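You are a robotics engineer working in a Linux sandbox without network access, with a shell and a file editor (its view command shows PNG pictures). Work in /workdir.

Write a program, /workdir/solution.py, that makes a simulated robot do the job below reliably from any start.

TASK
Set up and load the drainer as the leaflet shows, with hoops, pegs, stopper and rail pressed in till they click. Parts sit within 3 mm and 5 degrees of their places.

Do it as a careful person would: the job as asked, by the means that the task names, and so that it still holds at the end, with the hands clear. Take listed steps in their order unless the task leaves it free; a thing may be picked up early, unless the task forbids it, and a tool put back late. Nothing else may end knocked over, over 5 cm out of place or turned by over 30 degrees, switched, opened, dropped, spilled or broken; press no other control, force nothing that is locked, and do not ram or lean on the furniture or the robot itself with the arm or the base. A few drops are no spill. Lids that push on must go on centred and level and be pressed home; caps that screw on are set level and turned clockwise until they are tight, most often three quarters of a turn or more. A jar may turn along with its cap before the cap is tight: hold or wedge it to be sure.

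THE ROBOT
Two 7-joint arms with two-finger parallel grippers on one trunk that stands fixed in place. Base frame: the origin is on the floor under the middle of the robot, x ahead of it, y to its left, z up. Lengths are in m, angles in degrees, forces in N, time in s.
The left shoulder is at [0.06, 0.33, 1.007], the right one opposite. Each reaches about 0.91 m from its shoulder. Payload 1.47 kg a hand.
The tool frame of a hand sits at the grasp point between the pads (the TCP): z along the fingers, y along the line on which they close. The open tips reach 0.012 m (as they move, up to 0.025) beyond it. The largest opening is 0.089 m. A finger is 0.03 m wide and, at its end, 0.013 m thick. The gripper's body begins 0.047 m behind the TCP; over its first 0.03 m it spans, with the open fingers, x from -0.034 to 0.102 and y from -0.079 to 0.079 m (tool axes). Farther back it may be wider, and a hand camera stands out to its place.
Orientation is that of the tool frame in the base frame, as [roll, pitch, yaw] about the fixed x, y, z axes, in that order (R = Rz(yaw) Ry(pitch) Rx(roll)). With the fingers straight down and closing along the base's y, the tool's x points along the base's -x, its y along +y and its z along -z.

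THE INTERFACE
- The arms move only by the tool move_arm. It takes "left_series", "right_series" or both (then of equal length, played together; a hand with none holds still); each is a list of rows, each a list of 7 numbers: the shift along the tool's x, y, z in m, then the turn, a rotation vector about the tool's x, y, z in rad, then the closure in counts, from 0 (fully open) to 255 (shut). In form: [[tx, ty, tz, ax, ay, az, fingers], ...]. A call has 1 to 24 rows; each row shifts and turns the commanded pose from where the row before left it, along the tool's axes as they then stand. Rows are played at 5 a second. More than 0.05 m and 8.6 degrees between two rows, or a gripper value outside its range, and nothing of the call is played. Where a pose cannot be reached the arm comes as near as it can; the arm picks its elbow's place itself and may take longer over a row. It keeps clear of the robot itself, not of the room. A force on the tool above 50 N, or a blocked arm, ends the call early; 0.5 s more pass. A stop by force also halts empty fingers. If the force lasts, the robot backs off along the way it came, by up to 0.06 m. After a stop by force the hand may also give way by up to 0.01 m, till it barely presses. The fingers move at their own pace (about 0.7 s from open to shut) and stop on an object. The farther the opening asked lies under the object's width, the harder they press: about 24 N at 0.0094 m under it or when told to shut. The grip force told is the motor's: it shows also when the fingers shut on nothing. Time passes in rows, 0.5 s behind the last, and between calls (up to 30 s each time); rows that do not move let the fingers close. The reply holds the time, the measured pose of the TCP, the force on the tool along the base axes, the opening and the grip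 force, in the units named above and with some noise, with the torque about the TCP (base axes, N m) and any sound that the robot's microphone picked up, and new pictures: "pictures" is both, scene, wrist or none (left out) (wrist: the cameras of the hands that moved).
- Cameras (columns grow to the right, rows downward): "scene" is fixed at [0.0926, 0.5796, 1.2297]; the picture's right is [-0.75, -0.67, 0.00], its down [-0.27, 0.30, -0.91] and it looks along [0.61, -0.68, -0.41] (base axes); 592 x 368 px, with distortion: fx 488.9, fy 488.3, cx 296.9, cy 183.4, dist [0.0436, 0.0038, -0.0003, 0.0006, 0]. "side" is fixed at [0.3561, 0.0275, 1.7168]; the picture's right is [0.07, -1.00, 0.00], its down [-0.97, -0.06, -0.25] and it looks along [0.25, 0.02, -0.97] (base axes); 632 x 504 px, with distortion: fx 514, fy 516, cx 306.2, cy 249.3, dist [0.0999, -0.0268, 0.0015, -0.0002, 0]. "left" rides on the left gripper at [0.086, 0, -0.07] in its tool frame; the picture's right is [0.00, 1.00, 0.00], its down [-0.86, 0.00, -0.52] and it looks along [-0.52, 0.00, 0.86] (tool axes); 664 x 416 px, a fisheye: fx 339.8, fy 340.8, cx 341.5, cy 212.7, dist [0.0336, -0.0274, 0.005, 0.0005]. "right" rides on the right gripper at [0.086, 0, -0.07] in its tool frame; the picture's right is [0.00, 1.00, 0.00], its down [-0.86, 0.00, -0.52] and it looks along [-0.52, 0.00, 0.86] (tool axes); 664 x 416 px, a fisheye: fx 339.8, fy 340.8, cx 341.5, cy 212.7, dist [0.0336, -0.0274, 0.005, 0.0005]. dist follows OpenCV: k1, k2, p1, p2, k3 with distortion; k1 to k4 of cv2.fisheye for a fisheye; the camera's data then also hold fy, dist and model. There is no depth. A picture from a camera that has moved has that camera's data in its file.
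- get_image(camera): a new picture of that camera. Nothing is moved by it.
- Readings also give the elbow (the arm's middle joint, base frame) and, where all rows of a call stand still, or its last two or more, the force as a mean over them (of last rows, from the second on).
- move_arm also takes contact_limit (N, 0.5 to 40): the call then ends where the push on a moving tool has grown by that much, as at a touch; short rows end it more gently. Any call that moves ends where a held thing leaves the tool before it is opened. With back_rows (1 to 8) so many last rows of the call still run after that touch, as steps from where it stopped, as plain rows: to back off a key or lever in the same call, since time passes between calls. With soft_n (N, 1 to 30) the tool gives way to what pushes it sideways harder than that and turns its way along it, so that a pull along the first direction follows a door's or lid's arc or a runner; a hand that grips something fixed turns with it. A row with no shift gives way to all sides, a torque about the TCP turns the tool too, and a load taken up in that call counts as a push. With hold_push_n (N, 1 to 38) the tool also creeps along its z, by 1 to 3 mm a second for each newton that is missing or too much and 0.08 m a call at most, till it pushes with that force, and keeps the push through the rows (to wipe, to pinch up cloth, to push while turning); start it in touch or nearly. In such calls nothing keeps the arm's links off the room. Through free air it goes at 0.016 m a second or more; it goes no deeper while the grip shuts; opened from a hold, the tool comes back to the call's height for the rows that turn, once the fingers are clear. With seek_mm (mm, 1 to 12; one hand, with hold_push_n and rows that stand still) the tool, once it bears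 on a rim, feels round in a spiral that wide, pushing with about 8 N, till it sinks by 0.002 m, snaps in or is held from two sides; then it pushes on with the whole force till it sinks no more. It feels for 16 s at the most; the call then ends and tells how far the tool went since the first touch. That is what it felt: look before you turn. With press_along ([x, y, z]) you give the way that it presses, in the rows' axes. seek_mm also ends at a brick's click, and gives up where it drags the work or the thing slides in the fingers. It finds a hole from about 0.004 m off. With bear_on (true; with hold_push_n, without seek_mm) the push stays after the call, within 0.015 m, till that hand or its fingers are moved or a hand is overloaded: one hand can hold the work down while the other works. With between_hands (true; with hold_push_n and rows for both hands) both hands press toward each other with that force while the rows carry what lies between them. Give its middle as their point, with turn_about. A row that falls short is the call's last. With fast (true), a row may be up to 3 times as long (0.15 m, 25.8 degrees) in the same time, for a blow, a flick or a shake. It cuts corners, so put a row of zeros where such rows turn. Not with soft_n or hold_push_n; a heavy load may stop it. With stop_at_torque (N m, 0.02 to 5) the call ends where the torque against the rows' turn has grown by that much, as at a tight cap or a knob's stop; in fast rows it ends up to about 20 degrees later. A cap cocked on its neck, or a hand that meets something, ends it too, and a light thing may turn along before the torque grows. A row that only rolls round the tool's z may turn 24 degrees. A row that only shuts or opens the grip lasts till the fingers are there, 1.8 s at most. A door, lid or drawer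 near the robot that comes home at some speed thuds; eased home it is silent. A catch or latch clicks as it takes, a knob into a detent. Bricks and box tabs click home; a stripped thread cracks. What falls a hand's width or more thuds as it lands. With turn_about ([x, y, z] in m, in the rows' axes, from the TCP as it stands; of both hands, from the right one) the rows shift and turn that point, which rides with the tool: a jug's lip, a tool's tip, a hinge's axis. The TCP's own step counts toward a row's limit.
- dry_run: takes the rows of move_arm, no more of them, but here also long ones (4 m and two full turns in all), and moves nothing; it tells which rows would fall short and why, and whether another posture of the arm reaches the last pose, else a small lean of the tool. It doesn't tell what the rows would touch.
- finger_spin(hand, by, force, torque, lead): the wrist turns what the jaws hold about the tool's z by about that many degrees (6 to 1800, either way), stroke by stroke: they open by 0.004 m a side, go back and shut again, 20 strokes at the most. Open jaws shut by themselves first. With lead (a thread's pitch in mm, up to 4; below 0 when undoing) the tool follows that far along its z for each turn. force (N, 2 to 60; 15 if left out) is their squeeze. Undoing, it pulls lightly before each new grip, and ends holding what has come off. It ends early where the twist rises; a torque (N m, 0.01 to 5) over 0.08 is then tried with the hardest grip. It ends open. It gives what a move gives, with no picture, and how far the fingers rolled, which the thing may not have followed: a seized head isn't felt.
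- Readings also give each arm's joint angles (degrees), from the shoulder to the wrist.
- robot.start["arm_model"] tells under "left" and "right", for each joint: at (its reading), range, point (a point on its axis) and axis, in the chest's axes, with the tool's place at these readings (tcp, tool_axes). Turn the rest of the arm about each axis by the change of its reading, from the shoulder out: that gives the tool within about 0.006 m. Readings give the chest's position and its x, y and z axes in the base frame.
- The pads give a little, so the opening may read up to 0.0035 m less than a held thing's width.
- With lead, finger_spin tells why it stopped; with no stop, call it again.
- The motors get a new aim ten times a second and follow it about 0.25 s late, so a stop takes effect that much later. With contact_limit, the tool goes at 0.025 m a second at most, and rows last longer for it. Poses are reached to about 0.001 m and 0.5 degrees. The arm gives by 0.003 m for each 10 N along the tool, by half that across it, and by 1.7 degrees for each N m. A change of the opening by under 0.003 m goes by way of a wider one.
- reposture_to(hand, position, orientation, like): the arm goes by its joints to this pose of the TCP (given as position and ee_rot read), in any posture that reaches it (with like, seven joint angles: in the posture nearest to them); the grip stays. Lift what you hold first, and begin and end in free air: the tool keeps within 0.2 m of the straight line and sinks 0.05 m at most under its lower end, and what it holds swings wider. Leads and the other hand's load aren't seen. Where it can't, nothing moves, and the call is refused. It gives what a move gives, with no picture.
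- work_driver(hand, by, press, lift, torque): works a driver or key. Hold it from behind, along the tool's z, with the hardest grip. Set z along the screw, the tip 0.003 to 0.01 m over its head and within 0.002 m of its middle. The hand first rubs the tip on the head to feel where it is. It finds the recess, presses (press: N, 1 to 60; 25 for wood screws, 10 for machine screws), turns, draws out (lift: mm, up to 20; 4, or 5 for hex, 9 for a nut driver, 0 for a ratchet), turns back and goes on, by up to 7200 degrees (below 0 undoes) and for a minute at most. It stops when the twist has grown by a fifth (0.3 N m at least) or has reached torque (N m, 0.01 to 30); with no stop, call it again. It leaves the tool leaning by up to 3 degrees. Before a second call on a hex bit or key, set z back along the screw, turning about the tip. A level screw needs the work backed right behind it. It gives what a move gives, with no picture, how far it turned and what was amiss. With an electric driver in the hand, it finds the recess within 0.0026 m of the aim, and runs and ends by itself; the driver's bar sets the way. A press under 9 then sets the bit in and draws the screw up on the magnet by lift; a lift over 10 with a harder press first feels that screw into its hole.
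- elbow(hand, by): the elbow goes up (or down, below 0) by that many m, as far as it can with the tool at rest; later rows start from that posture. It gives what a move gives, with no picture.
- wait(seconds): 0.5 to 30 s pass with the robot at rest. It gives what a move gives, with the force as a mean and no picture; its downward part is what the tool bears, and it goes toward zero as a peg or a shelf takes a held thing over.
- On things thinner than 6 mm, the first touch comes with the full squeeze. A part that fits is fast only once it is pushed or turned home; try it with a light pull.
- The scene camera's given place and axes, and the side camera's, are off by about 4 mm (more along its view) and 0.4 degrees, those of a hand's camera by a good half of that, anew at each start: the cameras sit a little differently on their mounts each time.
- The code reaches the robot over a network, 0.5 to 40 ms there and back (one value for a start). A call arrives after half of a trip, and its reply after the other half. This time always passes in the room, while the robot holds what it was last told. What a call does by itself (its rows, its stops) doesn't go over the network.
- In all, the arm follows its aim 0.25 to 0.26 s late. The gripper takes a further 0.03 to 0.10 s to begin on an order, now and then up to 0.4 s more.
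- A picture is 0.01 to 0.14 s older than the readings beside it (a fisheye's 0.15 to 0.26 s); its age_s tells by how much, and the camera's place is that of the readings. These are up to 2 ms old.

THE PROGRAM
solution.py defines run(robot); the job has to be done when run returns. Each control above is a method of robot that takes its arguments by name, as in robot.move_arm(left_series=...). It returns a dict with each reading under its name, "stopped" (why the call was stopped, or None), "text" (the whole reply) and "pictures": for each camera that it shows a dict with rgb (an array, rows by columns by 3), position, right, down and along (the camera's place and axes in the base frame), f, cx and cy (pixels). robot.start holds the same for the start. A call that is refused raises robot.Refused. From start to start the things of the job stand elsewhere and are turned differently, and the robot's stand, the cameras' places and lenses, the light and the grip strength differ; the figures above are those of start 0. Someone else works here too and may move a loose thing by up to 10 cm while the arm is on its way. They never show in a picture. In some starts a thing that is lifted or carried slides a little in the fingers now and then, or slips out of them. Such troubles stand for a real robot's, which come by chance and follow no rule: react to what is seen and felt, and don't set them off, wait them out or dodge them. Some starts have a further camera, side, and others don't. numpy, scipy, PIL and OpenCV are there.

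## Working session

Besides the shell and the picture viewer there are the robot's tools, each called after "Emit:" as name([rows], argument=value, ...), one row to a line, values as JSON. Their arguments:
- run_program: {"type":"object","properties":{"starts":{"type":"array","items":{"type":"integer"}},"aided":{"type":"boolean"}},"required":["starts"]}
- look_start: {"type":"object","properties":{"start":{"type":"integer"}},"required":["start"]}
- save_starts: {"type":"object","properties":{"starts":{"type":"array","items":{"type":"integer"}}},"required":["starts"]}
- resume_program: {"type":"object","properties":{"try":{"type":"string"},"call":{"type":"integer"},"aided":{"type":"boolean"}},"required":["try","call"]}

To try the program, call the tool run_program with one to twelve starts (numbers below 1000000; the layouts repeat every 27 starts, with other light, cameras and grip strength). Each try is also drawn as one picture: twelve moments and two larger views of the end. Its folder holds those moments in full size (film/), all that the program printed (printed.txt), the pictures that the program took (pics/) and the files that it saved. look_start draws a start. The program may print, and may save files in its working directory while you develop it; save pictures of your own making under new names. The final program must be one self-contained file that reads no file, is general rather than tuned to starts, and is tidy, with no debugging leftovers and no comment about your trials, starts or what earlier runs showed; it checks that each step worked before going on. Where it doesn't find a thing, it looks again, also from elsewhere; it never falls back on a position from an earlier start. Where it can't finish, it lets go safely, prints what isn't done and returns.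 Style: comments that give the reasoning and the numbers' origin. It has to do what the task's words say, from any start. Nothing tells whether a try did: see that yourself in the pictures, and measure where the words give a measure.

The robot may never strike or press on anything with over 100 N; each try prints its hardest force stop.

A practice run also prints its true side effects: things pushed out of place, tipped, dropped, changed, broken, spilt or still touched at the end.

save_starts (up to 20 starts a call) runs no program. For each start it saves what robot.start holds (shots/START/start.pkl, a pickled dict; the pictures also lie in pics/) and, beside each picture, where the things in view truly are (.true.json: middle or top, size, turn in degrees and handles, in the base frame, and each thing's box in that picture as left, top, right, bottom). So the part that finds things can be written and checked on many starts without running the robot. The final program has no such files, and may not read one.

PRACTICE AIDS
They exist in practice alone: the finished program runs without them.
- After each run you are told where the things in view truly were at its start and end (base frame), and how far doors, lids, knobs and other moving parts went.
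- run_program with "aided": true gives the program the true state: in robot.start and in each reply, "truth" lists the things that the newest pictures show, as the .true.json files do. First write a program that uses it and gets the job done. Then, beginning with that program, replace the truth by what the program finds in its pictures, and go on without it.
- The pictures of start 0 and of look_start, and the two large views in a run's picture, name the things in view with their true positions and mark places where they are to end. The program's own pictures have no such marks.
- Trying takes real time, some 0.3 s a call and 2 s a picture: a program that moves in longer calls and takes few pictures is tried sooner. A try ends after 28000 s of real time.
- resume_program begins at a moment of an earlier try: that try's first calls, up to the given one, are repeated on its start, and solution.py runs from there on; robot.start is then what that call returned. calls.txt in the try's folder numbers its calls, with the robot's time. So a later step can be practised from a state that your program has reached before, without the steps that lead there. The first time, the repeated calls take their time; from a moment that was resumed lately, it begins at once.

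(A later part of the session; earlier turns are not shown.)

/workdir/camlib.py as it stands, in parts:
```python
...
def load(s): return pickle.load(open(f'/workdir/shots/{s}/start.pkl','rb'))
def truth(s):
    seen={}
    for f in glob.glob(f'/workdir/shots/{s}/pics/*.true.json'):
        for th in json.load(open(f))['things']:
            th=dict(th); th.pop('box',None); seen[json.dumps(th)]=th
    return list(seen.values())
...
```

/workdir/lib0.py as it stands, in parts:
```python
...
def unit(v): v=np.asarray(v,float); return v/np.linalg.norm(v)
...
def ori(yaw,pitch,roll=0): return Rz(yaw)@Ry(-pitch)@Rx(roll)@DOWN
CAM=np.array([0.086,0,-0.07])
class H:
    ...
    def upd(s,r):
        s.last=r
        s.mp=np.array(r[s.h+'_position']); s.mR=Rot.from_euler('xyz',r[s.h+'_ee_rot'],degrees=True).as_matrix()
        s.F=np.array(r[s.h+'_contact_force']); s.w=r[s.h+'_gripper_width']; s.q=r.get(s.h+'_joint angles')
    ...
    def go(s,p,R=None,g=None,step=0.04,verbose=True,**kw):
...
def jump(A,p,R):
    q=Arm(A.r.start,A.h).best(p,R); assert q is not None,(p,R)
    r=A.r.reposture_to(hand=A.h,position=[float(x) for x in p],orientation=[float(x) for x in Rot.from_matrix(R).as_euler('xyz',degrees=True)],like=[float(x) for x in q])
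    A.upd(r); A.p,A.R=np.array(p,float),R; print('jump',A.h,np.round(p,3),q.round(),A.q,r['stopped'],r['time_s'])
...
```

View /workdir/v/a.png

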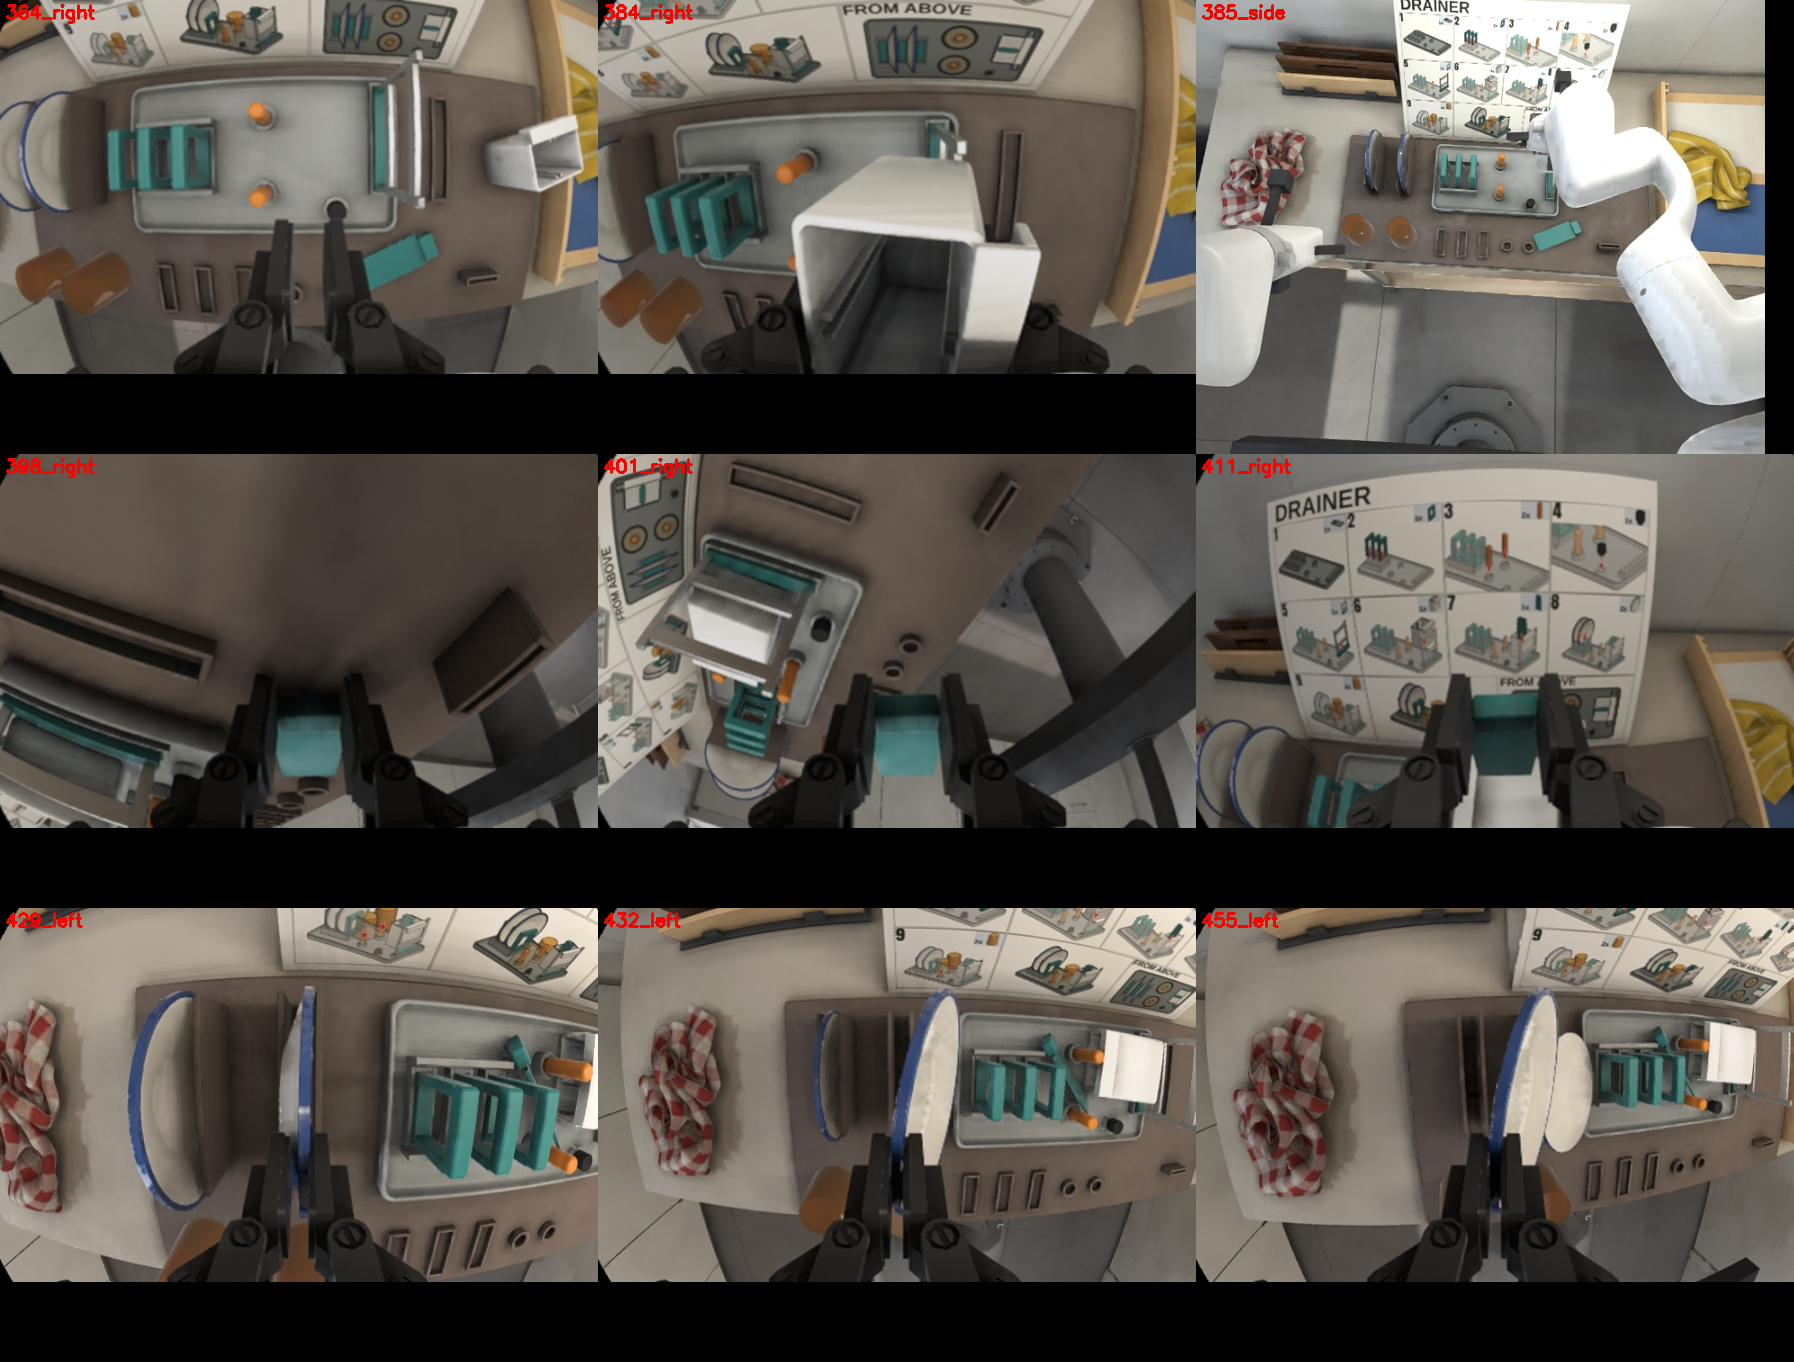

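```bash
cd /workdir; cat runs/008_start0/pics/384_right.json; echo; cat camlib.py meas.py; python3 -c "
import pickle,numpy as np
s=pickle.load(open('shots/0/start.pkl','rb'))
print(s.keys()); 
for h in ('left','right'):
  for k,v in s['arm_model'][h].items(): print(h,k,v)
print({k:(v if k!='rgb' else v.shape) for k,v in s['pictures']['left'].items()})
"; cat shots/0/pics/*side.true.json | head -c 1500
```

```text
{"position": [0.7857, -0.0981, 1.0114], "right": [0.0005, -1.0, -0.0036], "down": [-0.9628, -0.0015, 0.2701], "along": [-0.2701, 0.0034, -0.9628], "f": 339.8, "cx": 341.5, "cy": 212.7, "fy": 340.8, "dist": [0.0336, -0.0274, 0.005, 0.0005], "model": "fisheye", "age_s": 0.183}
import numpy as np, cv2, pickle, json, glob
def project(cam, P):
    P=np.asarray(P,float); sh=P.shape[:-1]
    d=P.reshape(-1,3)-np.asarray(cam['position'])
    x=d@np.asarray(cam['right']); y=d@np.asarray(cam['down']); z=d@np.asarray(cam['along'])
    k=np.asarray(cam.get('dist',[0]*5),float)
    if cam.get('model')=='fisheye':
        r=np.hypot(x,y)+1e-12; th=np.arctan2(r,z); t2=th*th
        td=th*(1+t2*(k[0]+t2*(k[1]+t2*(k[2]+t2*k[3]))))
        u=x/r*td; v=y/r*td
    else:
        a=x/z; b=y/z; r2=a*a+b*b; g=1+r2*(k[0]+r2*(k[1]+r2*k[4]))
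        u=a*g+2*k[2]*a*b+k[3]*(r2+2*a*a); v=b*g+k[2]*(r2+2*b*b)+2*k[3]*a*b
    return np.stack([cam['f']*u+cam['cx'],cam.get('fy',cam['f'])*v+cam['cy']],-1).reshape(*sh,2)
def ortho(cam,x0,x1,y0,y1,z,res):
    xs=np.arange(x1,x0,-res); ys=np.arange(y1,y0,-res)
    X,Y=np.meshgrid(xs,ys,indexing='ij')
    uv=project(cam,np.stack([X,Y,np.full_like(X,z)],-1)).astype(np.float32)
    return cv2.remap(cam['rgb'],uv[...,0],uv[...,1],cv2.INTER_CUBIC)
def load(s): return pickle.load(open(f'/workdir/shots/{s}/start.pkl','rb'))
def truth(s):
    seen={}
    for f in glob.glob(f'/workdir/shots/{s}/pics/*.true.json'):
        for th in json.load(open(f))['things']:
            th=dict(th); th.pop('box',None); seen[json.dumps(th)]=th
    return list(seen.values())
def loadpic(path):
    c=json.load(open(path.replace('.png','.json'))); c['rgb']=cv2.imread(path)[...,::-1].copy()
    for k in ('position','right','down','along'): c[k]=np.array(c[k])
    return c
def save(name,rgb): cv2.imwrite('/workdir/v/'+name,np.ascontiguousarray(rgb[...,::-1]))
from scipy.spatial.transform import Rotation as Rot
def rays(cam,uv):
    uv=np.asarray(uv,float); a=(uv[...,0]-cam['cx'])/cam['f']; b=(uv[...,1]-cam['cy'])/cam['fy']; k=cam['dist']
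    td=np.hypot(a,b)+1e-12; th=td.copy()
    for _ in range(8):
        t2=th*th; th=td/(1+t2*(k[0]+t2*(k[1]+t2*(k[2]+t2*k[3]))))
    s=np.sin(th)/td
    return (a*s)[...,None]*cam['right']+(b*s)[...,None]*cam['down']+np.cos(th)[...,None]*cam['along']
def fixcam(cam,m):
    c=dict(cam); A=np.stack([cam['right'],cam['down'],cam['along']],1); U,_,V=np.linalg.svd(A); A=U@V
    c['position']=cam['position']+A@m[:3]; B=A@Rot.from_rotvec(m[3:6]).as_matrix()
    c['right'],c['down'],c['along']=B.T; return c
def tri(cams,uvs):
    A=np.zeros((3,3)); b=np.zeros(3)
    for c,uv in zip(cams,uvs):
        d=rays(c,np.array(uv,float)); M=np.eye(3)-np.outer(d,d); A+=M; b+=M@c['position']
    return np.linalg.solve(A,b)
from camlib import *
MT=pickle.load(open('mounts.pkl','rb'))
def cam21(n):
    f=glob.glob(f'runs/005_start21/pics/{n:03d}_*.png')[0]; h=f[:-4].split('_')[-1]
    return fixcam(loadpic(f),MT['005_start21',h])
def plane(cam,o,ex,ey,xr,yr,res):
    xs=np.arange(xr[0],xr[1],res); ys=np.arange(yr[1],yr[0],-res); X,Y=np.meshgrid(xs,ys)
    P=np.array(o)+X[...,None]*np.array(ex)+Y[...,None]*np.array(ey)
    uv=project(cam,P).astype(np.float32)
    return cv2.remap(cam['rgb'],uv[...,0],uv[...,1],cv2.INTER_CUBIC).astype(np.float32)
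def grid(im,xr,yr,res,step=0.01):
    im=np.clip(im,0,255).astype(np.uint8).copy()
    for x in np.arange(np.ceil(xr[0]/step)*step,xr[1],step):
        for y in np.arange(np.ceil(yr[0]/step)*step,yr[1],step):
            cv2.circle(im,(int(round((x-xr[0])/res)),int(round((yr[1]-y)/res))),1,(255,0,0),-1)
        cv2.putText(im,'%d'%round(x*1000),(int((x-xr[0])/res)-10,12),0,0.4,(255,255,0),1)
    for y in np.arange(np.ceil(yr[0]/step)*step,yr[1],step):
        cv2.putText(im,'%d'%round(y*1000),(0,int((yr[1]-y)/res)+4),0,0.4,(255,255,0),1)
    return im
def cam6(n):
    f=glob.glob(f'runs/006_start21/pics/{n:03d}_*.png')[0]; h=f[:-4].split('_')[-1]
    return fixcam(loadpic(f),MT['005_start21',h])
dict_keys(['stopped', 'text', 'time_s', 'left_position', 'left_ee_rot', 'left_contact_force', 'left_torque', 'left_gripper_width', 'left_grasp_force', 'left_joint angles', 'left_elbow', 'right_position', 'right_ee_rot', 'right_contact_force', 'right_torque', 'right_gripper_width', 'right_grasp_force', 'right_joint angles', 'right_elbow', 'chest position', 'chest axes', 'pictures', 'arm_model'])
left at [53.19, -26.54, -17.31, 120.33, -7.67, 85.21, -141.74]
left range [[-175.0, 175.0], [-116.0, 118.0], [-175.0, 175.0], [-3.0, 181.0], [-175.0, 175.0], [-95.0, 178.0], [-175.0, 175.0]]
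left point [[0.06, 0.33, 0.0], [0.06, 0.33, 0.0], [-0.0184, 0.4348, 0.2621], [0.0209, 0.4083, 0.2845], [0.3004, 0.2011, 0.3325], [0.3004, 0.2011, 0.3325], [0.36, 0.154, 0.2354]]
left axis [[0.0, 0.0, -1.0], [0.8006, 0.5991, 0.0], [0.2677, -0.3578, -0.8946], [0.6049, 0.7851, -0.1329], [-0.7825, 0.617, 0.0835], [0.6192, 0.7852, 0.0], [0.0001, 0.0, 1.0]]
left slides [False, False, False, False, False, False, False]
left tcp [0.36, 0.154, 0.0856]
left tool_axes [[-1.0, -0.0001, 0.0001], [-0.0001, 1.0, 0.0], [-0.0001, 0.0, -1.0]]
right at [81.68, -28.93, -46.49, 114.75, -20.62, 86.31, -139.59]
right range [[-175.0, 175.0], [-116.0, 118.0], [-175.0, 175.0], [-3.0, 181.0], [-175.0, 175.0], [-95.0, 178.0], [-175.0, 175.0]]
right point [[0.06, -0.33, 0.0], [0.06, -0.33, 0.0], [0.0395, -0.4702, 0.2564], [0.0817, -0.4445, 0.2739], [0.3633, -0.2407, 0.3244], [0.3633, -0.2407, 0.3244], [0.4212, -0.1915, 0.2275]]
right axis [[0.0, 0.0, 1.0], [-0.9895, 0.1446, 0.0], [-0.07, -0.4787, 0.8752], [-0.5895, 0.7276, 0.3508], [0.7601, 0.6466, -0.0639], [-0.648, 0.7617, -0.0006], [0.0007, -0.0001, -1.0]]
right slides [False, False, False, False, False, False, False]
right tcp [0.4213, -0.1915, 0.0777]
right tool_axes [[-1.0, 0.0003, -0.0007], [0.0003, 1.0, -0.0001], [0.0007, -0.0001, -1.0]]
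{'position': array([0.2745, 0.1527, 1.1626]), 'right': array([4.0e-04, 1.0e+00, 1.1e-03]), 'down': array([ 0.8557, -0.0009,  0.5176]), 'along': array([ 5.176e-01,  7.000e-04, -8.557e-01]), 'f': 339.8, 'cx': 341.5, 'cy': 212.7, 'fy': 340.8, 'dist': array([ 0.0336, -0.0274,  0.005 ,  0.0005]), 'model': 'fisheye', 'age_s': 0.195, 'rgb': (416, 664, 3)}
{"time_s": 0.0, "things": [{"name": "drainer base", "centre": [0.701, -0.005, 0.767], "size": [0.27, 0.15, 0.03], "yaw": -90.0, "tilt": 0, "foot_top_z": [0.752, 0.782], "box": [261, 161, 403, 244]}, {"name": "hooked cutlery cup", "centre": [0.711, -0.283, 0.796], "size": [0.057, 0.074, 0.088], "yaw": 17.0, "tilt": 0, "foot_top_z": [0.752, 0.839], "box": [455, 173, 516, 224]}, {"name": "cup divider", "centre": [0.593, -0.141, 0.756], "size": [0.037, 0.012, 0.099], "yaw": 25.0, "tilt": 87, "foot_top_z": [0.747, 0.765], "box": [374, 245, 429, 280]}, {"name": "saucer", "centre": [0.716, 0.191, 0.813], "size": [0.12, 0.12, 0.014], "yaw": -90.0, "tilt": 89, "foot_top_z": [0.753, 0.873], "box": [223, 146, 238, 212]}, {"name": "saucer", "centre": [0.716, 0.256, 0.813], "size": [0.12, 0.12, 0.014], "yaw": -90.0, "tilt": 89, "foot_top_z": [0.753, 0.873], "box": [188, 144, 203, 210]}, {"name": "amber tea glass", "centre": [0.571, 0.185, 0.788], "size": [0.056, 0.055, 0.072], "yaw": -90.0, "tilt": 180, "foot_top_z": [0.752, 0.824], "box": [212, 240, 245, 277]}, {"name": "amber tea glass", "centre": [0.571, 0.275, 0.788], "size": [0.056, 0.055, 0.072], "yaw": -90.0, "tilt": 180, "foot_top_z": [0.752, 0.824], "box": [161, 237, 199, 274]}, {"name": "saucer hoop", "centre": [0.561, 0.105, 0.791], "size": [0.012, 0.05, 0.078], "yaw": -90.0, "tilt": 0, "foot_top_z": [0.752, 0.83], "box": [265, 247, 276, 283]}, {"name": "saucer hoop", "centre":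 [0.561, 0.06, 0.791], "size": [0.012, 0.05, 0.078]
```

```bash
cd /workdir; python3 -c "
from camlib import *
for s in range(27):
    T=truth(s)
    if isinstance(T,dict): T=list(T.values())
    o=[]
    for t in T:
        if any(k in t['name'] for k in ('leaflet','board','base','cup','stopper','cloth')): o.append('%s %s %s'%(t['name'].split()[-1][:5],np.round(np.array(t['centre'])*1000).astype(int).tolist(),t.get('yaw')))
    print(s,' | '.join(sorted(o)))
"; ls runs/005_start21/pics | wc -l; ls runs/006_start21/pics | wc -l; ls -la --time-style=full-iso runs/007_start0 | head; tail -5 runs/007_start0/calls.txt | cut -c1-200
```

```text
0 base [701, -5, 767] -90.0 | cup [711, -283, 796] 17.0 | divid [593, -141, 756] 25.0 | stopp [607, -322, 764] 60.0
1 base [701, -105, 767] -90.0 | board [656, -105, 778] -90.0 | cup [745, -389, 796] 143.0 | divid [566, -303, 756] 86.0 | stopp [615, -371, 764] 114.0
2 base [701, 45, 767] -90.0 | board [656, 45, 778] -90.0 | cup [686, -226, 796] 32.0 | divid [597, -166, 756] -177.0 | stopp [635, 203, 764] -173.0
3 base [701, 45, 767] -90.0 | board [656, 45, 778] -90.0 | cup [750, -234, 796] 151.0 | divid [646, -191, 756] 21.0 | stopp [604, -193, 764] 18.0
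4 base [701, -55, 767] -90.0 | board [656, -55, 778] -90.0 | cup [680, -320, 796] 119.0 | divid [794, -345, 756] -34.0 | stopp [536, -297, 764] -15.0
5 base [701, -55, 767] -90.0 | board [656, -55, 778] -90.0 | cloth [746, -514, 762] None | cup [623, -302, 796] -175.0 | divid [544, -328, 756] 55.0 | stopp [773, -294, 764] -155.0
6 base [701, -5, 767] -90.0 | board [656, -5, 778] -90.0 | cup [811, -285, 793] -119.0 | divid [566, -320, 756] -55.0 | stopp [717, -296, 764] -118.0
7 base [701, -5, 767] -90.0 | board [656, -5, 778] -90.0 | cup [711, -276, 796] -90.0 | divid [575, -174, 756] 63.0 | stopp [631, -196, 764] -139.0
8 base [701, -55, 767] -90.0 | board [656, -55, 778] -90.0 | cloth [746, -514, 762] None | cup [729, -294, 796] 89.0 | divid [751, -346, 756] 91.0 | stopp [586, -291, 764] 119.0
9 base [701, -5, 767] -90.0 | board [656, -5, 778] -90.0 | cloth [746, -464, 762] None | cup [662, -301, 796] 79.0 | divid [580, -168, 756] -156.0 | stopp [531, -70, 764] -174.0
10 base [701, 95, 767] -90.0 | board [656, 95, 778] -90.0 | cloth [746, -364, 762] None | cup [653, -163, 796] 53.0 | divid [583, -73, 756] -151.0 | stopp [574, -191, 764] 57.0
11 base [699, -19, 767] 93.0 | board [656, -5, 778] -90.0 | cup [689, -294, 796] 6.0 | divid [652, -343, 758] 62.0 | stopp [813, -271, 752] 165.0
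12 base [701, -5, 767] -90.0 | cloth [746, -464, 762] None | cup [635, -267, 796] 113.0 | divid [553, -192, 756] -79.0 | stopp [527, -63, 764] 148.0
13 base [701, -105, 767] -90.0 | board [656, -105, 778] -90.0 | cup [690, -387, 796] 85.0 | divid [524, -412, 754] 106.0 | stopp [551, -318, 764] -32.0
14 base [701, 95, 767] -90.0 | board [656, 95, 778] -90.0 | cup [618, -184, 796] 85.0 | divid [592, -15, 756] -9.0 | stopp [775, -208, 764] 156.0
15 base [701, 45, 767] -90.0 | board [656, 45, 778] -90.0 | cup [760, -234, 796] 34.0 | divid [601, -261, 756] -58.0 | stopp [631, -145, 764] 9.0
16 base [701, -5, 767] -90.0 | board [656, -5, 778] -90.0 | cloth [746, -464, 762] None | cup [681, -268, 796] -107.0 | divid [595, -210, 756] -175.0 | stopp [591, -144, 764] 5.0
17 base [701, 45, 767] -90.0 | board [656, 45, 778] -90.0 | cup [645, -203, 796] 104.0 | divid [539, -145, 756] -60.0 | stopp [528, 9, 764] 174.0
18 base [701, 45, 767] -90.0 | board [656, 45, 778] -90.0 | cup [671, -200, 796] -176.0 | divid [577, -98, 756] 137.0 | stopp [603, 7, 764] 167.0
19 base [701, -5, 767] -90.0 | board [656, -5, 778] -90.0 | cup [688, -271, 796] 81.0 | divid [557, -303, 756] -64.0 | stopp [533, -223, 764] 122.0
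20 base [701, -5, 767] -90.0 | board [656, -5, 778] -90.0 | cup [776, -293, 796] -115.0 | divid [585, -201, 756] 83.0 | stopp [621, -310, 764] -49.0
21 base [701, -5, 767] -90.0 | board [656, -5, 778] -90.0 | cup [615, -298, 796] -70.0 | divid [614, -195, 756] -172.0 | stopp [525, -93, 764] -109.0
22 base [701, -5, 767] -90.0 | board [656, -5, 778] -90.0 | cup [685, -281, 796] 163.0 | divid [542, -179, 756] -146.0 | stopp [621, -251, 764] 178.0
23 base [701, -105, 767] -90.0 | board [656, -105, 778] -90.0 | cup [692, -380, 796] 137.0 | divid [558, -418, 756] 102.0 | stopp [808, -341, 752] -45.0
24 base [701, -5, 767] -90.0 | board [656, -5, 778] -90.0 | cup [710, -289, 796] -63.0 | divid [621, -288, 756] 60.0 | stopp [613, -202, 764] 63.0
25 base [701, -5, 767] -90.0 | board [656, -5, 778] -90.0 | cup [746, -270, 796] 22.0 | divid [570, -193, 756] 108.0 | stopp [640, -279, 764] -112.0
26 base [701, -5, 767] -90.0 | cup [667, -292, 796] -127.0 | divid [548, -273, 756] 16.0 | stopp [526, -209, 764] 28.0
98
68
total 1768
drwxr-xr-x 4 agent agent    4096 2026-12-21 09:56:02.562317065 +0000 .
drwxr-xr-x 8 agent agent    4096 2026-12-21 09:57:29.010320044 +0000 ..
-rw-r--r-- 1 agent agent    6560 1970-01-01 00:00:00.000000000 +0000 calls.txt
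drwxr-xr-x 2 agent agent    4096 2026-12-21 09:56:02.470317062 +0000 film
-rw-r--r-- 1 agent agent 1728827 1970-01-01 00:00:00.000000000 +0000 film.png
drwxr-xr-x 2 agent agent    4096 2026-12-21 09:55:34.078048758 +0000 pics
-rw-r--r-- 1 agent agent   39164 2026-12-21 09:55:32.298316022 +0000 printed.txt
-rw-r--r-- 1 agent agent    7096 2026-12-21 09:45:29.716755715 +0000 solution.py
322 294.8 s move_arm
323 295.9 s move_arm
324 295.9 s get_image
325 297.2 s move_arm
326 297.2 s get_image
```

```bash
cd /workdir; for r in runs/*; do echo $r $(stat -c '%y' $r/solution.py | cut -c12-19) $(stat -c '%y' $r/printed.txt | cut -c12-19) $(stat -c '%y' $r | cut -c12-19) $(tail -1 $r/calls.txt) pics $(ls $r/pics/*.png | wc -l); done; cat e3.py | head -60
```

```text
runs/003_start11 09:17:39 pics 4
runs/004_start0 09:19:44 09:20:41 09:20:55 31 33.5 s get_image pics 18
runs/005_start21 09:22:23 09:30:15 09:30:49 274 249.1 s get_image pics 49
runs/006_start21 09:38:32 09:42:56 09:43:13 108 131.3 s get_image pics 34
runs/007_start0 09:45:29 09:55:32 09:56:02 326 297.2 s get_image pics 26
runs/008_start0 09:57:29 10:11:32 10:12:04 478 443.3 s get_image pics 38
def run(robot):
    R=H(robot,'right'); L=H(robot,'left')
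    L.go([0.40,0.35,1.10])
    jump(R,[0.45,-0.13,1.05],ori(0,0))
    # left camera looks level toward -y, from under its hand
    RL=ori(90,-59); c=np.array([0.45,0.17,1.13])
    jump(L,c-RL@CAM,RL)
    for yaw in (0,90):
        R.go(R.p,ori(yaw,0))
        for g in (0,80,160,215,255):
            r=grip(R,g); robot.wait(seconds=0.5); L.pic(); print('POSE',yaw,g,R.mp.tolist(),r['right_ee_rot'],R.w)
            if yaw==0: R.pic()
        grip(R,0)
    R.go([0.45,-0.25,1.0]); L.pic(); print('POSE',90,0,R.mp.tolist(),R.last['right_ee_rot'],R.w)
    R.go(R.p,ori(0,0)); L.pic(); print('POSE',0,0,R.mp.tolist(),R.last['right_ee_rot'],R.w)
    # saucer and glass profiles from the front
    jump(L,[0.45,0.30,1.05],ori(0,31))
    y0=-0.005
    for c,o in (([0.716,y0+0.196,1.0],(0,31)),([0.60,y0+0.196,0.98],(0,70)),([0.45,y0+0.19,0.93],(0,20))):
        Rm=ori(*o); p=np.array(c)-Rm@CAM
        if o[1]==20: Rm=ori(180,-10); p=np.array(c)-Rm@CAM
        jump(L,[p[0],p[1],1.05],Rm); L.go(p); robot.wait(seconds=0.5); L.pic(); L.go([p[0],p[1],1.05])
    jump(L,[0.45,0.35,1.05],ori(0,31))
    for c,o in (([0.615,-0.298,0.965],(-70,31)),([0.615,-0.298,0.965],(20,31)),([0.622,-0.318,0.965],(20,31)),([0.608,-0.278,0.965],(20,31)),([0.614,-0.195,0.94],(0,31)),([0.55,-0.195,0.93],(0,40)),([0.77,y0-0.1,0.96],(0,45))):
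        Rm=ori(*o); p=np.array(c)-Rm@CAM
        jump(R,[p[0],p[1],1.02],Rm); R.go(p); robot.wait(seconds=0.5); R.pic(); R.go([p[0],p[1],1.02])
    # low views from in front of the table
    Rm=ori(180,-50)
    for c in ([0.385,-0.10,0.78],[0.40,-0.19,0.78],[0.40,-0.235,0.81]):
        p=np.array(c)-Rm@CAM
        if c[1]==-0.10: jump(R,[p[0],p[1],1.0],Rm)
        R.go(p); robot.wait(seconds=0.5); R.pic()stat: cannot statx 'runs/003_start11/solution.py': No such file or directory
stat: cannot statx 'runs/003_start11/printed.txt': No such file or directory
tail: cannot open 'runs/003_start11/calls.txt' for reading: No such file or directory
```

```bash
cd /workdir; cat > e6.py <<'EOF'
def aim(c,t,az):
    a=unit(np.array(t)-np.array(c)); upi=np.array([np.cos(np.radians(az)),np.sin(np.radians(az)),0]); r=unit(np.cross(a,upi)); d=np.cross(a,r)
    s,k=0.5176,0.8557
    M=np.array([[0,1,0],[-k,0,-s],[-s,0,k]]).T
    R=np.stack([r,d,a],1)@M.T; R=Rot.from_matrix(R).as_matrix()
    return np.array(c)-R@CAM,R
def run(robot):
    t0=time.time(); V=[]; T=[]
    Hs={h:H(robot,h) for h in ('left','right')}
    def keep(A,pic): V.append(dict(hand=A.h,pic=pic,p=A.mp.copy(),R=A.mR.copy(),w=A.w,q=A.q))
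    for h,A in Hs.items(): keep(A,robot.start['pictures'][h])
    T+=robot.start.get('truth',[])
    Hs['right'].go([0.38,-0.40,1.08])
    for h,s in (('left',1),('right',-1)):
        A=Hs[h]
        for i,(c,t,az) in enumerate((((0.74,0.0,1.05),(0.66,0.0,0.75),-60*s),((0.54,0.05*s,1.05),(0.66,0.05*s,0.75),-10*s),((0.76,0.22*s,1.04),(0.68,0.10*s,0.75),45*s),((0.62,0.32*s,1.07),(0.66,0.28*s,0.75),0))):
            p,R=aim(c,t,az)
            if i==0: jump(A,[0.45,0.15*s,1.03],ori(0,20))
            A.go(p,R); r=A.r.move_arm(**{h+'_series':[[0]*7]*2},pictures='wrist'); A.upd(r)
            keep(A,r['pictures'][h]); T+=r.get('truth',[])
        A.go([0.38,0.40*s,1.08],ori(0,20))
    pickle.dump(dict(views=V,truth=T,start={k:v for k,v in robot.start.items() if k not in('pictures',)}),open('survey.pkl','wb'))
    print('real',time.time()-t0)
EOF
cat lib0.py e6.py > solution.py
```

```text
(no output)
```

Emit:
run_program(starts=[28,31,33,35,36,37,38,39,40,44,50,53], aided=true)

```text
start 28: the program ran to its end; ended at 44 s after 21 calls; force stops 0; side effects: none; picture: runs/009_start28/film.png
truly, at the start (base frame, m): drainer base middle [0.701, -0.105, 0.767], turned -90.0 degrees; hooked cutlery cup middle [0.745, -0.389, 0.796], turned 143.0 degrees; cup divider middle [0.566, -0.303, 0.756], turned 86.0 degrees; saucer middle [0.716, 0.091, 0.813], turned -90.0 degrees; saucer middle [0.716, 0.156, 0.813], turned -90.0 degrees; amber tea glass middle [0.571, 0.085, 0.788], turned -90.0 degrees; amber tea glass middle [0.571, 0.175, 0.788], turned -90.0 degrees; saucer hoop middle [0.561, 0.005, 0.791], turned -90.0 degrees; saucer hoop middle [0.561, -0.04, 0.791], turned -90.0 degrees; saucer hoop middle [0.561, -0.085, 0.791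], turned -90.0 degrees; orange peg middle [0.561, -0.135, 0.781], turned -90.0 degrees; orange peg middle [0.561, -0.18, 0.781], turned -90.0 degrees; black drain stopper middle [0.615, -0.371, 0.764], turned 114.0 degrees; steel rail middle [0.711, -0.29, 0.812], turned -90.0 degrees; brown parts board middle [0.656, -0.105, 0.778], turned -90.0 degrees; yellow dish cloth middle [0.746, -0.564, 0.762]
truly, at the end (base frame, m): drainer base middle [0.701, -0.105, 0.767], turned -90.0 degrees; hooked cutlery cup middle [0.745, -0.389, 0.796], turned 143.0 degrees; cup divider middle [0.566, -0.303, 0.756], turned 86.0 degrees; saucer middle [0.716, 0.091, 0.813], turned -90.0 degrees; saucer middle [0.716, 0.156, 0.813], turned -90.0 degrees; amber tea glass middle [0.571, 0.085, 0.788], turned -90.0 degrees; amber tea glass middle [0.571, 0.175, 0.788], turned -90.0 degrees; saucer hoop middle [0.561, 0.005, 0.791], turned -90.0 degrees; saucer hoop middle [0.561, -0.04, 0.791], turned -90.0 degrees; saucer hoop middle [0.561, -0.085, 0.791], turned -90.0 degrees; orange peg middle [0.561, -0.135, 0.781], turned -90.0 degrees; orange peg middle [0.561, -0.18, 0.781], turned -90.0 degrees; black drain stopper middle [0.615, -0.371, 0.764], turned 114.0 degrees; steel rail middle [0.711, -0.29, 0.812], turned -90.0 degrees; red checked tea towel middle [0.69, 0.388, 0.759]
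right go [ 0.38 -0.4   1.08] err mm [-1.2  0.   1.5] deg [-0.  -0.2 -0. ] F [-0.4  1.   0.2] w 0.0888 q [64.6, -55.0, -45.1, 122.7, -36.2, 100.0, -152.7] None t 1.8
jump left [0.45 0.15 1.03] [ 26. -23.   3. 135. -11.  51.  34.] [24.1, -22.6, 4.2, 134.7, -9.9, 50.7, 33.4] None 6.7
left go [0.6955 0.0326 0.9538] err mm [-0.  -1.8  2.8] deg [-0.06  0.12 -0.21] F [-0.8  0.2  0. ] w 0.0885 q [16.9, 41.4, 1.5, 65.0, 26.7, 66.0, -48.9] None t 8.8
left go [0.5447 0.057  0.9394] err mm [-1.3  1.  -0.7] deg [ 0.09 -0.08 -0.28] F [ 0.  -0.2 -0.2] w 0.0885 q [113.8, 29.3, -78.3, 142.9, 14.6, -13.6, 21.0] None t 12.1
left go [0.7093 0.1587 0.9628] err mm [-0.5 -1.  -1.5] deg [-0.04  0.18 -0.31] F [-0.8 -1.4  0.2] w 0.0885 q [46.0, 46.0, -51.8, 68.2, 35.5, 73.5, 43.1] None t 15.5
left go [0.5958 0.3066 0.9626] err mm [-0.1 -2.  -1. ] deg [ 0.02  0.19 -0.26] F [-0.3 -0.5  0.2] w 0.0885 q [68.9, -10.1, -68.9, 140.0, -17.9, 5.9, 16.5] None t 19.3
left go [0.38 0.4  1.08] err mm [4.9 0.3 0.1] deg [-0.09 -0.5  -0.13] F [-0.7 -0.8 -1. ] w 0.0885 q [33.0, -56.4, -30.7, 140.7, -30.2, 71.5, 14.8] None t 22.9
jump right [ 0.45 -0.15  1.03] [ 26. -23.   3. 135. -11.  51.  34.] [25.6, -22.6, 3.0, 134.8, -10.9, 50.6, 34.4] None 27.6
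right go [ 0.6955 -0.0326  0.9538] err mm [1.8 0.  1.3] deg [ 0.11 -0.15  0.13] F [0.3 0.  1.6] w 0.0888 q [17.9, 41.5, -0.4, 65.1, 28.0, 66.0, -49.7] None t 29.7
right go [ 0.5447 -0.057   0.9394] err mm [ 0.6 -0.1 -0.1] deg [0.12 0.08 0.2 ] F [-0.1  0.1 -0.7] w 0.0888 q [113.2, 29.1, -77.4, 142.2, 16.6, -13.2, 19.3] None t 32.9
right go [ 0.7093 -0.1587  0.9628] err mm [-0.5  0.8  1.5] deg [-0.17 -0.04  0.11] F [ 0.4  0.4 -0.8] w 0.0888 q [46.6, 46.2, -52.8, 68.2, 35.8, 73.8, 43.2] None t 36.9
right go [ 0.5958 -0.3066  0.9626] err mm [-1.2 -1.7  0.4] deg [-0.11  0.    0.19] F [0.3 0.  0.5] w 0.0888 q [127.5, 7.1, -122.0, 137.6, 45.1, 10.0, -32.6] None t 41.0
right go [ 0.38 -0.4   1.08] err mm [-1.6  0.1  5.1] deg [ 0.28 -0.4   0.  ] F [-0.6 -0.3 -0.3] w 0.0888 q [130.1, 51.2, -158.7, 140.5, 29.3, 72.7, -38.6] None t 43.8
real 82.11054420471191

start 31: the program ran to its end; ended at 45 s after 21 calls; force stops 0; side effects: none; picture: runs/009_start31/film.png
truly, at the start (base frame, m): drainer base middle [0.701, -0.055, 0.767], turned -90.0 degrees; hooked cutlery cup middle [0.68, -0.32, 0.796], turned 119.0 degrees; cup divider middle [0.794, -0.345, 0.756], turned -34.0 degrees; saucer middle [0.716, 0.141, 0.813], turned -90.0 degrees; saucer middle [0.716, 0.206, 0.813], turned -90.0 degrees; amber tea glass middle [0.571, 0.135, 0.788], turned -90.0 degrees; amber tea glass middle [0.571, 0.225, 0.788], turned -90.0 degrees; saucer hoop middle [0.561, 0.055, 0.791], turned -90.0 degrees; saucer hoop middle [0.561, 0.01, 0.791], turned -90.0 degrees; saucer hoop middle [0.561, -0.035, 0.791], turned -90.0 degrees; orange peg middle [0.561, -0.085, 0.781], turned -90.0 degrees; orange peg middle [0.561, -0.13, 0.781], turned -90.0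 degrees; black drain stopper middle [0.536, -0.297, 0.764], turned -15.0 degrees; steel rail middle [0.711, -0.24, 0.812], turned -90.0 degrees; brown parts board middle [0.656, -0.055, 0.778], turned -90.0 degrees; red checked tea towel middle [0.69, 0.438, 0.759]
truly, at the end (base frame, m): drainer base middle [0.701, -0.055, 0.767], turned -90.0 degrees; hooked cutlery cup middle [0.68, -0.32, 0.796], turned 119.0 degrees; cup divider middle [0.794, -0.345, 0.756], turned -34.0 degrees; saucer middle [0.716, 0.141, 0.813], turned -90.0 degrees; saucer middle [0.716, 0.206, 0.813], turned -90.0 degrees; amber tea glass middle [0.571, 0.135, 0.788], turned -90.0 degrees; amber tea glass middle [0.571, 0.225, 0.788], turned -90.0 degrees; saucer hoop middle [0.561, 0.055, 0.791], turned -90.0 degrees; saucer hoop middle [0.561, 0.01, 0.791], turned -90.0 degrees; saucer hoop middle [0.561, -0.035, 0.791], turned -90.0 degrees; orange peg middle [0.561, -0.085, 0.781], turned -90.0 degrees; orange peg middle [0.561, -0.13, 0.781], turned -90.0 degrees; black drain stopper middle [0.536, -0.297, 0.764], turned -15.0 degrees; steel rail middle [0.711, -0.24, 0.812], turned -90.0 degrees; red checked tea towel middle [0.69, 0.438, 0.759]
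right go [ 0.38 -0.4   1.08] err mm [-0.5  1.1 -0.2] deg [0. 0. 0.] F [-0.1  0.4  1. ] w 0.0886 q [64.5, -54.7, -45.3, 122.9, -36.1, 99.6, -152.7] None t 2.4
jump left [0.45 0.15 1.03] [ 26. -23.   3. 135. -11.  51.  34.] [24.1, -22.9, 4.2, 135.1, -10.0, 50.2, 33.4] None 7.1
left go [0.6955 0.0326 0.9538] err mm [-0.5  1.3  1.4] deg [-0.    0.04  0.13] F [0.2 1.1 0.6] w 0.0888 q [17.0, 40.7, 1.1, 66.4, 26.9, 65.4, -49.2] None t 10.0
left go [0.5447 0.057  0.9394] err mm [-0.9  0.4  0.8] deg [-0.12  0.08 -0.4 ] F [ 0.   0.2 -0.2] w 0.0888 q [114.0, 28.9, -79.0, 142.8, 13.0, -13.2, 22.1] None t 14.0
left go [0.7093 0.1587 0.9628] err mm [-1.1 -0.1  0. ] deg [ 0.24 -0.11  0.09] F [ 0.9  1.  -1. ] w 0.0888 q [46.2, 45.5, -51.6, 68.8, 34.8, 73.0, 43.7] None t 17.4
left go [0.5958 0.3066 0.9626] err mm [-0.1  0.3 -0.4] deg [ 0.2  -0.09  0.17] F [-0.1 -0.5 -0.3] w 0.0888 q [67.7, -10.0, -68.1, 140.1, -18.9, 5.7, 17.4] None t 20.5
left go [0.38 0.4  1.08] err mm [ 0.2 -0.5  0. ] deg [ 0.19 -0.5   0.07] F [ 0.   0.5 -0.2] w 0.0888 q [33.0, -57.3, -30.2, 141.2, -30.5, 72.3, 15.4] None t 23.4
jump right [ 0.45 -0.15  1.03] [ 26. -23.   3. 135. -11.  51.  34.] [26.2, -22.6, 2.3, 134.7, -11.0, 50.7, 33.8] None 29.0
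right go [ 0.6955 -0.0326  0.9538] err mm [1.1 0.  0.6] deg [ 0.08 -0.02 -0.03] F [-0.2  0.   0. ] w 0.0886 q [17.9, 41.3, -0.4, 65.5, 28.0, 65.9, -49.6] None t 31.2
right go [ 0.5447 -0.057   0.9394] err mm [-1.   0.1 -0.1] deg [ 0.12  0.08 -0.1 ] F [ 0.   0.6 -1.3] w 0.0886 q [114.0, 29.5, -78.0, 142.4, 16.8, -12.8, 19.7] None t 34.5
right go [ 0.7093 -0.1587  0.9628] err mm [-1.   0.2 -0.1] deg [-0.03 -0.04  0.11] F [-0.1 -0.6 -0.1] w 0.0886 q [46.6, 46.0, -52.7, 68.7, 35.9, 73.5, 43.0] None t 37.9
right go [ 0.5958 -0.3066  0.9626] err mm [0.9 1.4 0.8] deg [ 0.13  0.08 -0.02] F [ 0.7  0.5 -1. ] w 0.0886 q [123.1, 7.4, -117.4, 137.0, 45.6, 10.4, -32.2] None t 41.6
right go [ 0.38 -0.4   1.08] err mm [ 0.2 -0.6 -0.7] deg [-0.09 -0.2   0.17] F [ 0.3 -0.7  1. ] w 0.0886 q [128.4, 51.6, -157.2, 141.1, 30.4, 72.4, -39.7] None t 45.3
real 73.69791221618652

start 33: the program ran to its end; ended at 43 s after 21 calls; force stops 0; side effects: none; picture: runs/009_start33/film.png
truly, at the start (base frame, m): drainer base middle [0.701, -0.005, 0.767], turned -90.0 degrees; hooked cutlery cup middle [0.811, -0.285, 0.793], turned -119.0 degrees; cup divider middle [0.566, -0.32, 0.756], turned -55.0 degrees; saucer middle [0.716, 0.191, 0.813], turned -90.0 degrees; saucer middle [0.716, 0.256, 0.813], turned -90.0 degrees; amber tea glass middle [0.571, 0.185, 0.788], turned -90.0 degrees; amber tea glass middle [0.571, 0.275, 0.788], turned -90.0 degrees; saucer hoop middle [0.561, 0.105, 0.791], turned -90.0 degrees; saucer hoop middle [0.561, 0.06, 0.791], turned -90.0 degrees; saucer hoop middle [0.561, 0.015, 0.791], turned -90.0 degrees; orange peg middle [0.561, -0.035, 0.781], turned -90.0 degrees; orange peg middle [0.561, -0.08, 0.781], turned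 -90.0 degrees; black drain stopper middle [0.717, -0.296, 0.764], turned -118.0 degrees; steel rail middle [0.711, -0.19, 0.812], turned -90.0 degrees; brown parts board middle [0.656, -0.005, 0.778], turned -90.0 degrees; red checked tea towel middle [0.69, 0.488, 0.759]
truly, at the end (base frame, m): drainer base middle [0.701, -0.005, 0.767], turned -90.0 degrees; hooked cutlery cup middle [0.811, -0.285, 0.793], turned -119.0 degrees; cup divider middle [0.566, -0.32, 0.756], turned -55.0 degrees; saucer middle [0.716, 0.191, 0.813], turned -90.0 degrees; saucer middle [0.716, 0.256, 0.813], turned -90.0 degrees; amber tea glass middle [0.571, 0.185, 0.788], turned -90.0 degrees; amber tea glass middle [0.571, 0.275, 0.788], turned -90.0 degrees; saucer hoop middle [0.561, 0.105, 0.791], turned -90.0 degrees; saucer hoop middle [0.561, 0.06, 0.791], turned -90.0 degrees; saucer hoop middle [0.561, 0.015, 0.791], turned -90.0 degrees; orange peg middle [0.561, -0.035, 0.781], turned -90.0 degrees; orange peg middle [0.561, -0.08, 0.781], turned -90.0 degrees; black drain stopper middle [0.717, -0.296, 0.764], turned -118.0 degrees; steel rail middle [0.711, -0.19, 0.812], turned -90.0 degrees
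right go [ 0.38 -0.4   1.08] err mm [-0.1  1.1  1. ] deg [ 0.2 -0.1  0. ] F [-0.5 -0.1 -0.5] w 0.0886 q [61.1, -51.9, -44.5, 122.9, -33.8, 97.6, -155.4] None t 1.8
jump left [0.45 0.15 1.03] [ 26. -23.   3. 135. -11.  51.  34.] [26.8, -22.8, 1.7, 134.8, -11.2, 50.7, 34.1] None 6.6
left go [0.6955 0.0326 0.9538] err mm [ 0.9  0.3 -1.4] deg [-0.11  0.19 -0.25] F [0.6 0.7 0. ] w 0.0886 q [18.3, 41.5, -1.1, 65.4, 28.7, 66.1, -50.1] None t 8.9
left go [0.5447 0.057  0.9394] err mm [0.2 0.7 0.9] deg [-0.18  0.09 -0.28] F [-0.3  0.  -0.2] w 0.0886 q [113.4, 28.7, -77.6, 142.3, 17.2, -13.1, 18.4] None t 12.3
left go [0.7093 0.1587 0.9628] err mm [ 0.9 -1.7 -0.4] deg [ 0.24  0.04 -0.1 ] F [ 0.  -0.3  0.5] w 0.0886 q [45.7, 46.3, -51.6, 67.5, 35.1, 73.7, 43.7] None t 15.5
left go [0.5958 0.3066 0.9626] err mm [-0.5 -1.1  0.2] deg [ 0.27  0.02 -0.07] F [ 0.2 -0.4 -0.2] w 0.0886 q [68.2, -10.4, -68.6, 139.9, -20.5, 6.1, 18.6] None t 18.7
left go [0.38 0.4  1.08] err mm [ 1.3  2.  -2. ] deg [-0.  -0.3 -0.1] F [ 0.1 -0.1 -0.5] w 0.0886 q [33.1, -57.2, -30.8, 141.2, -30.7, 72.0, 15.0] None t 21.6
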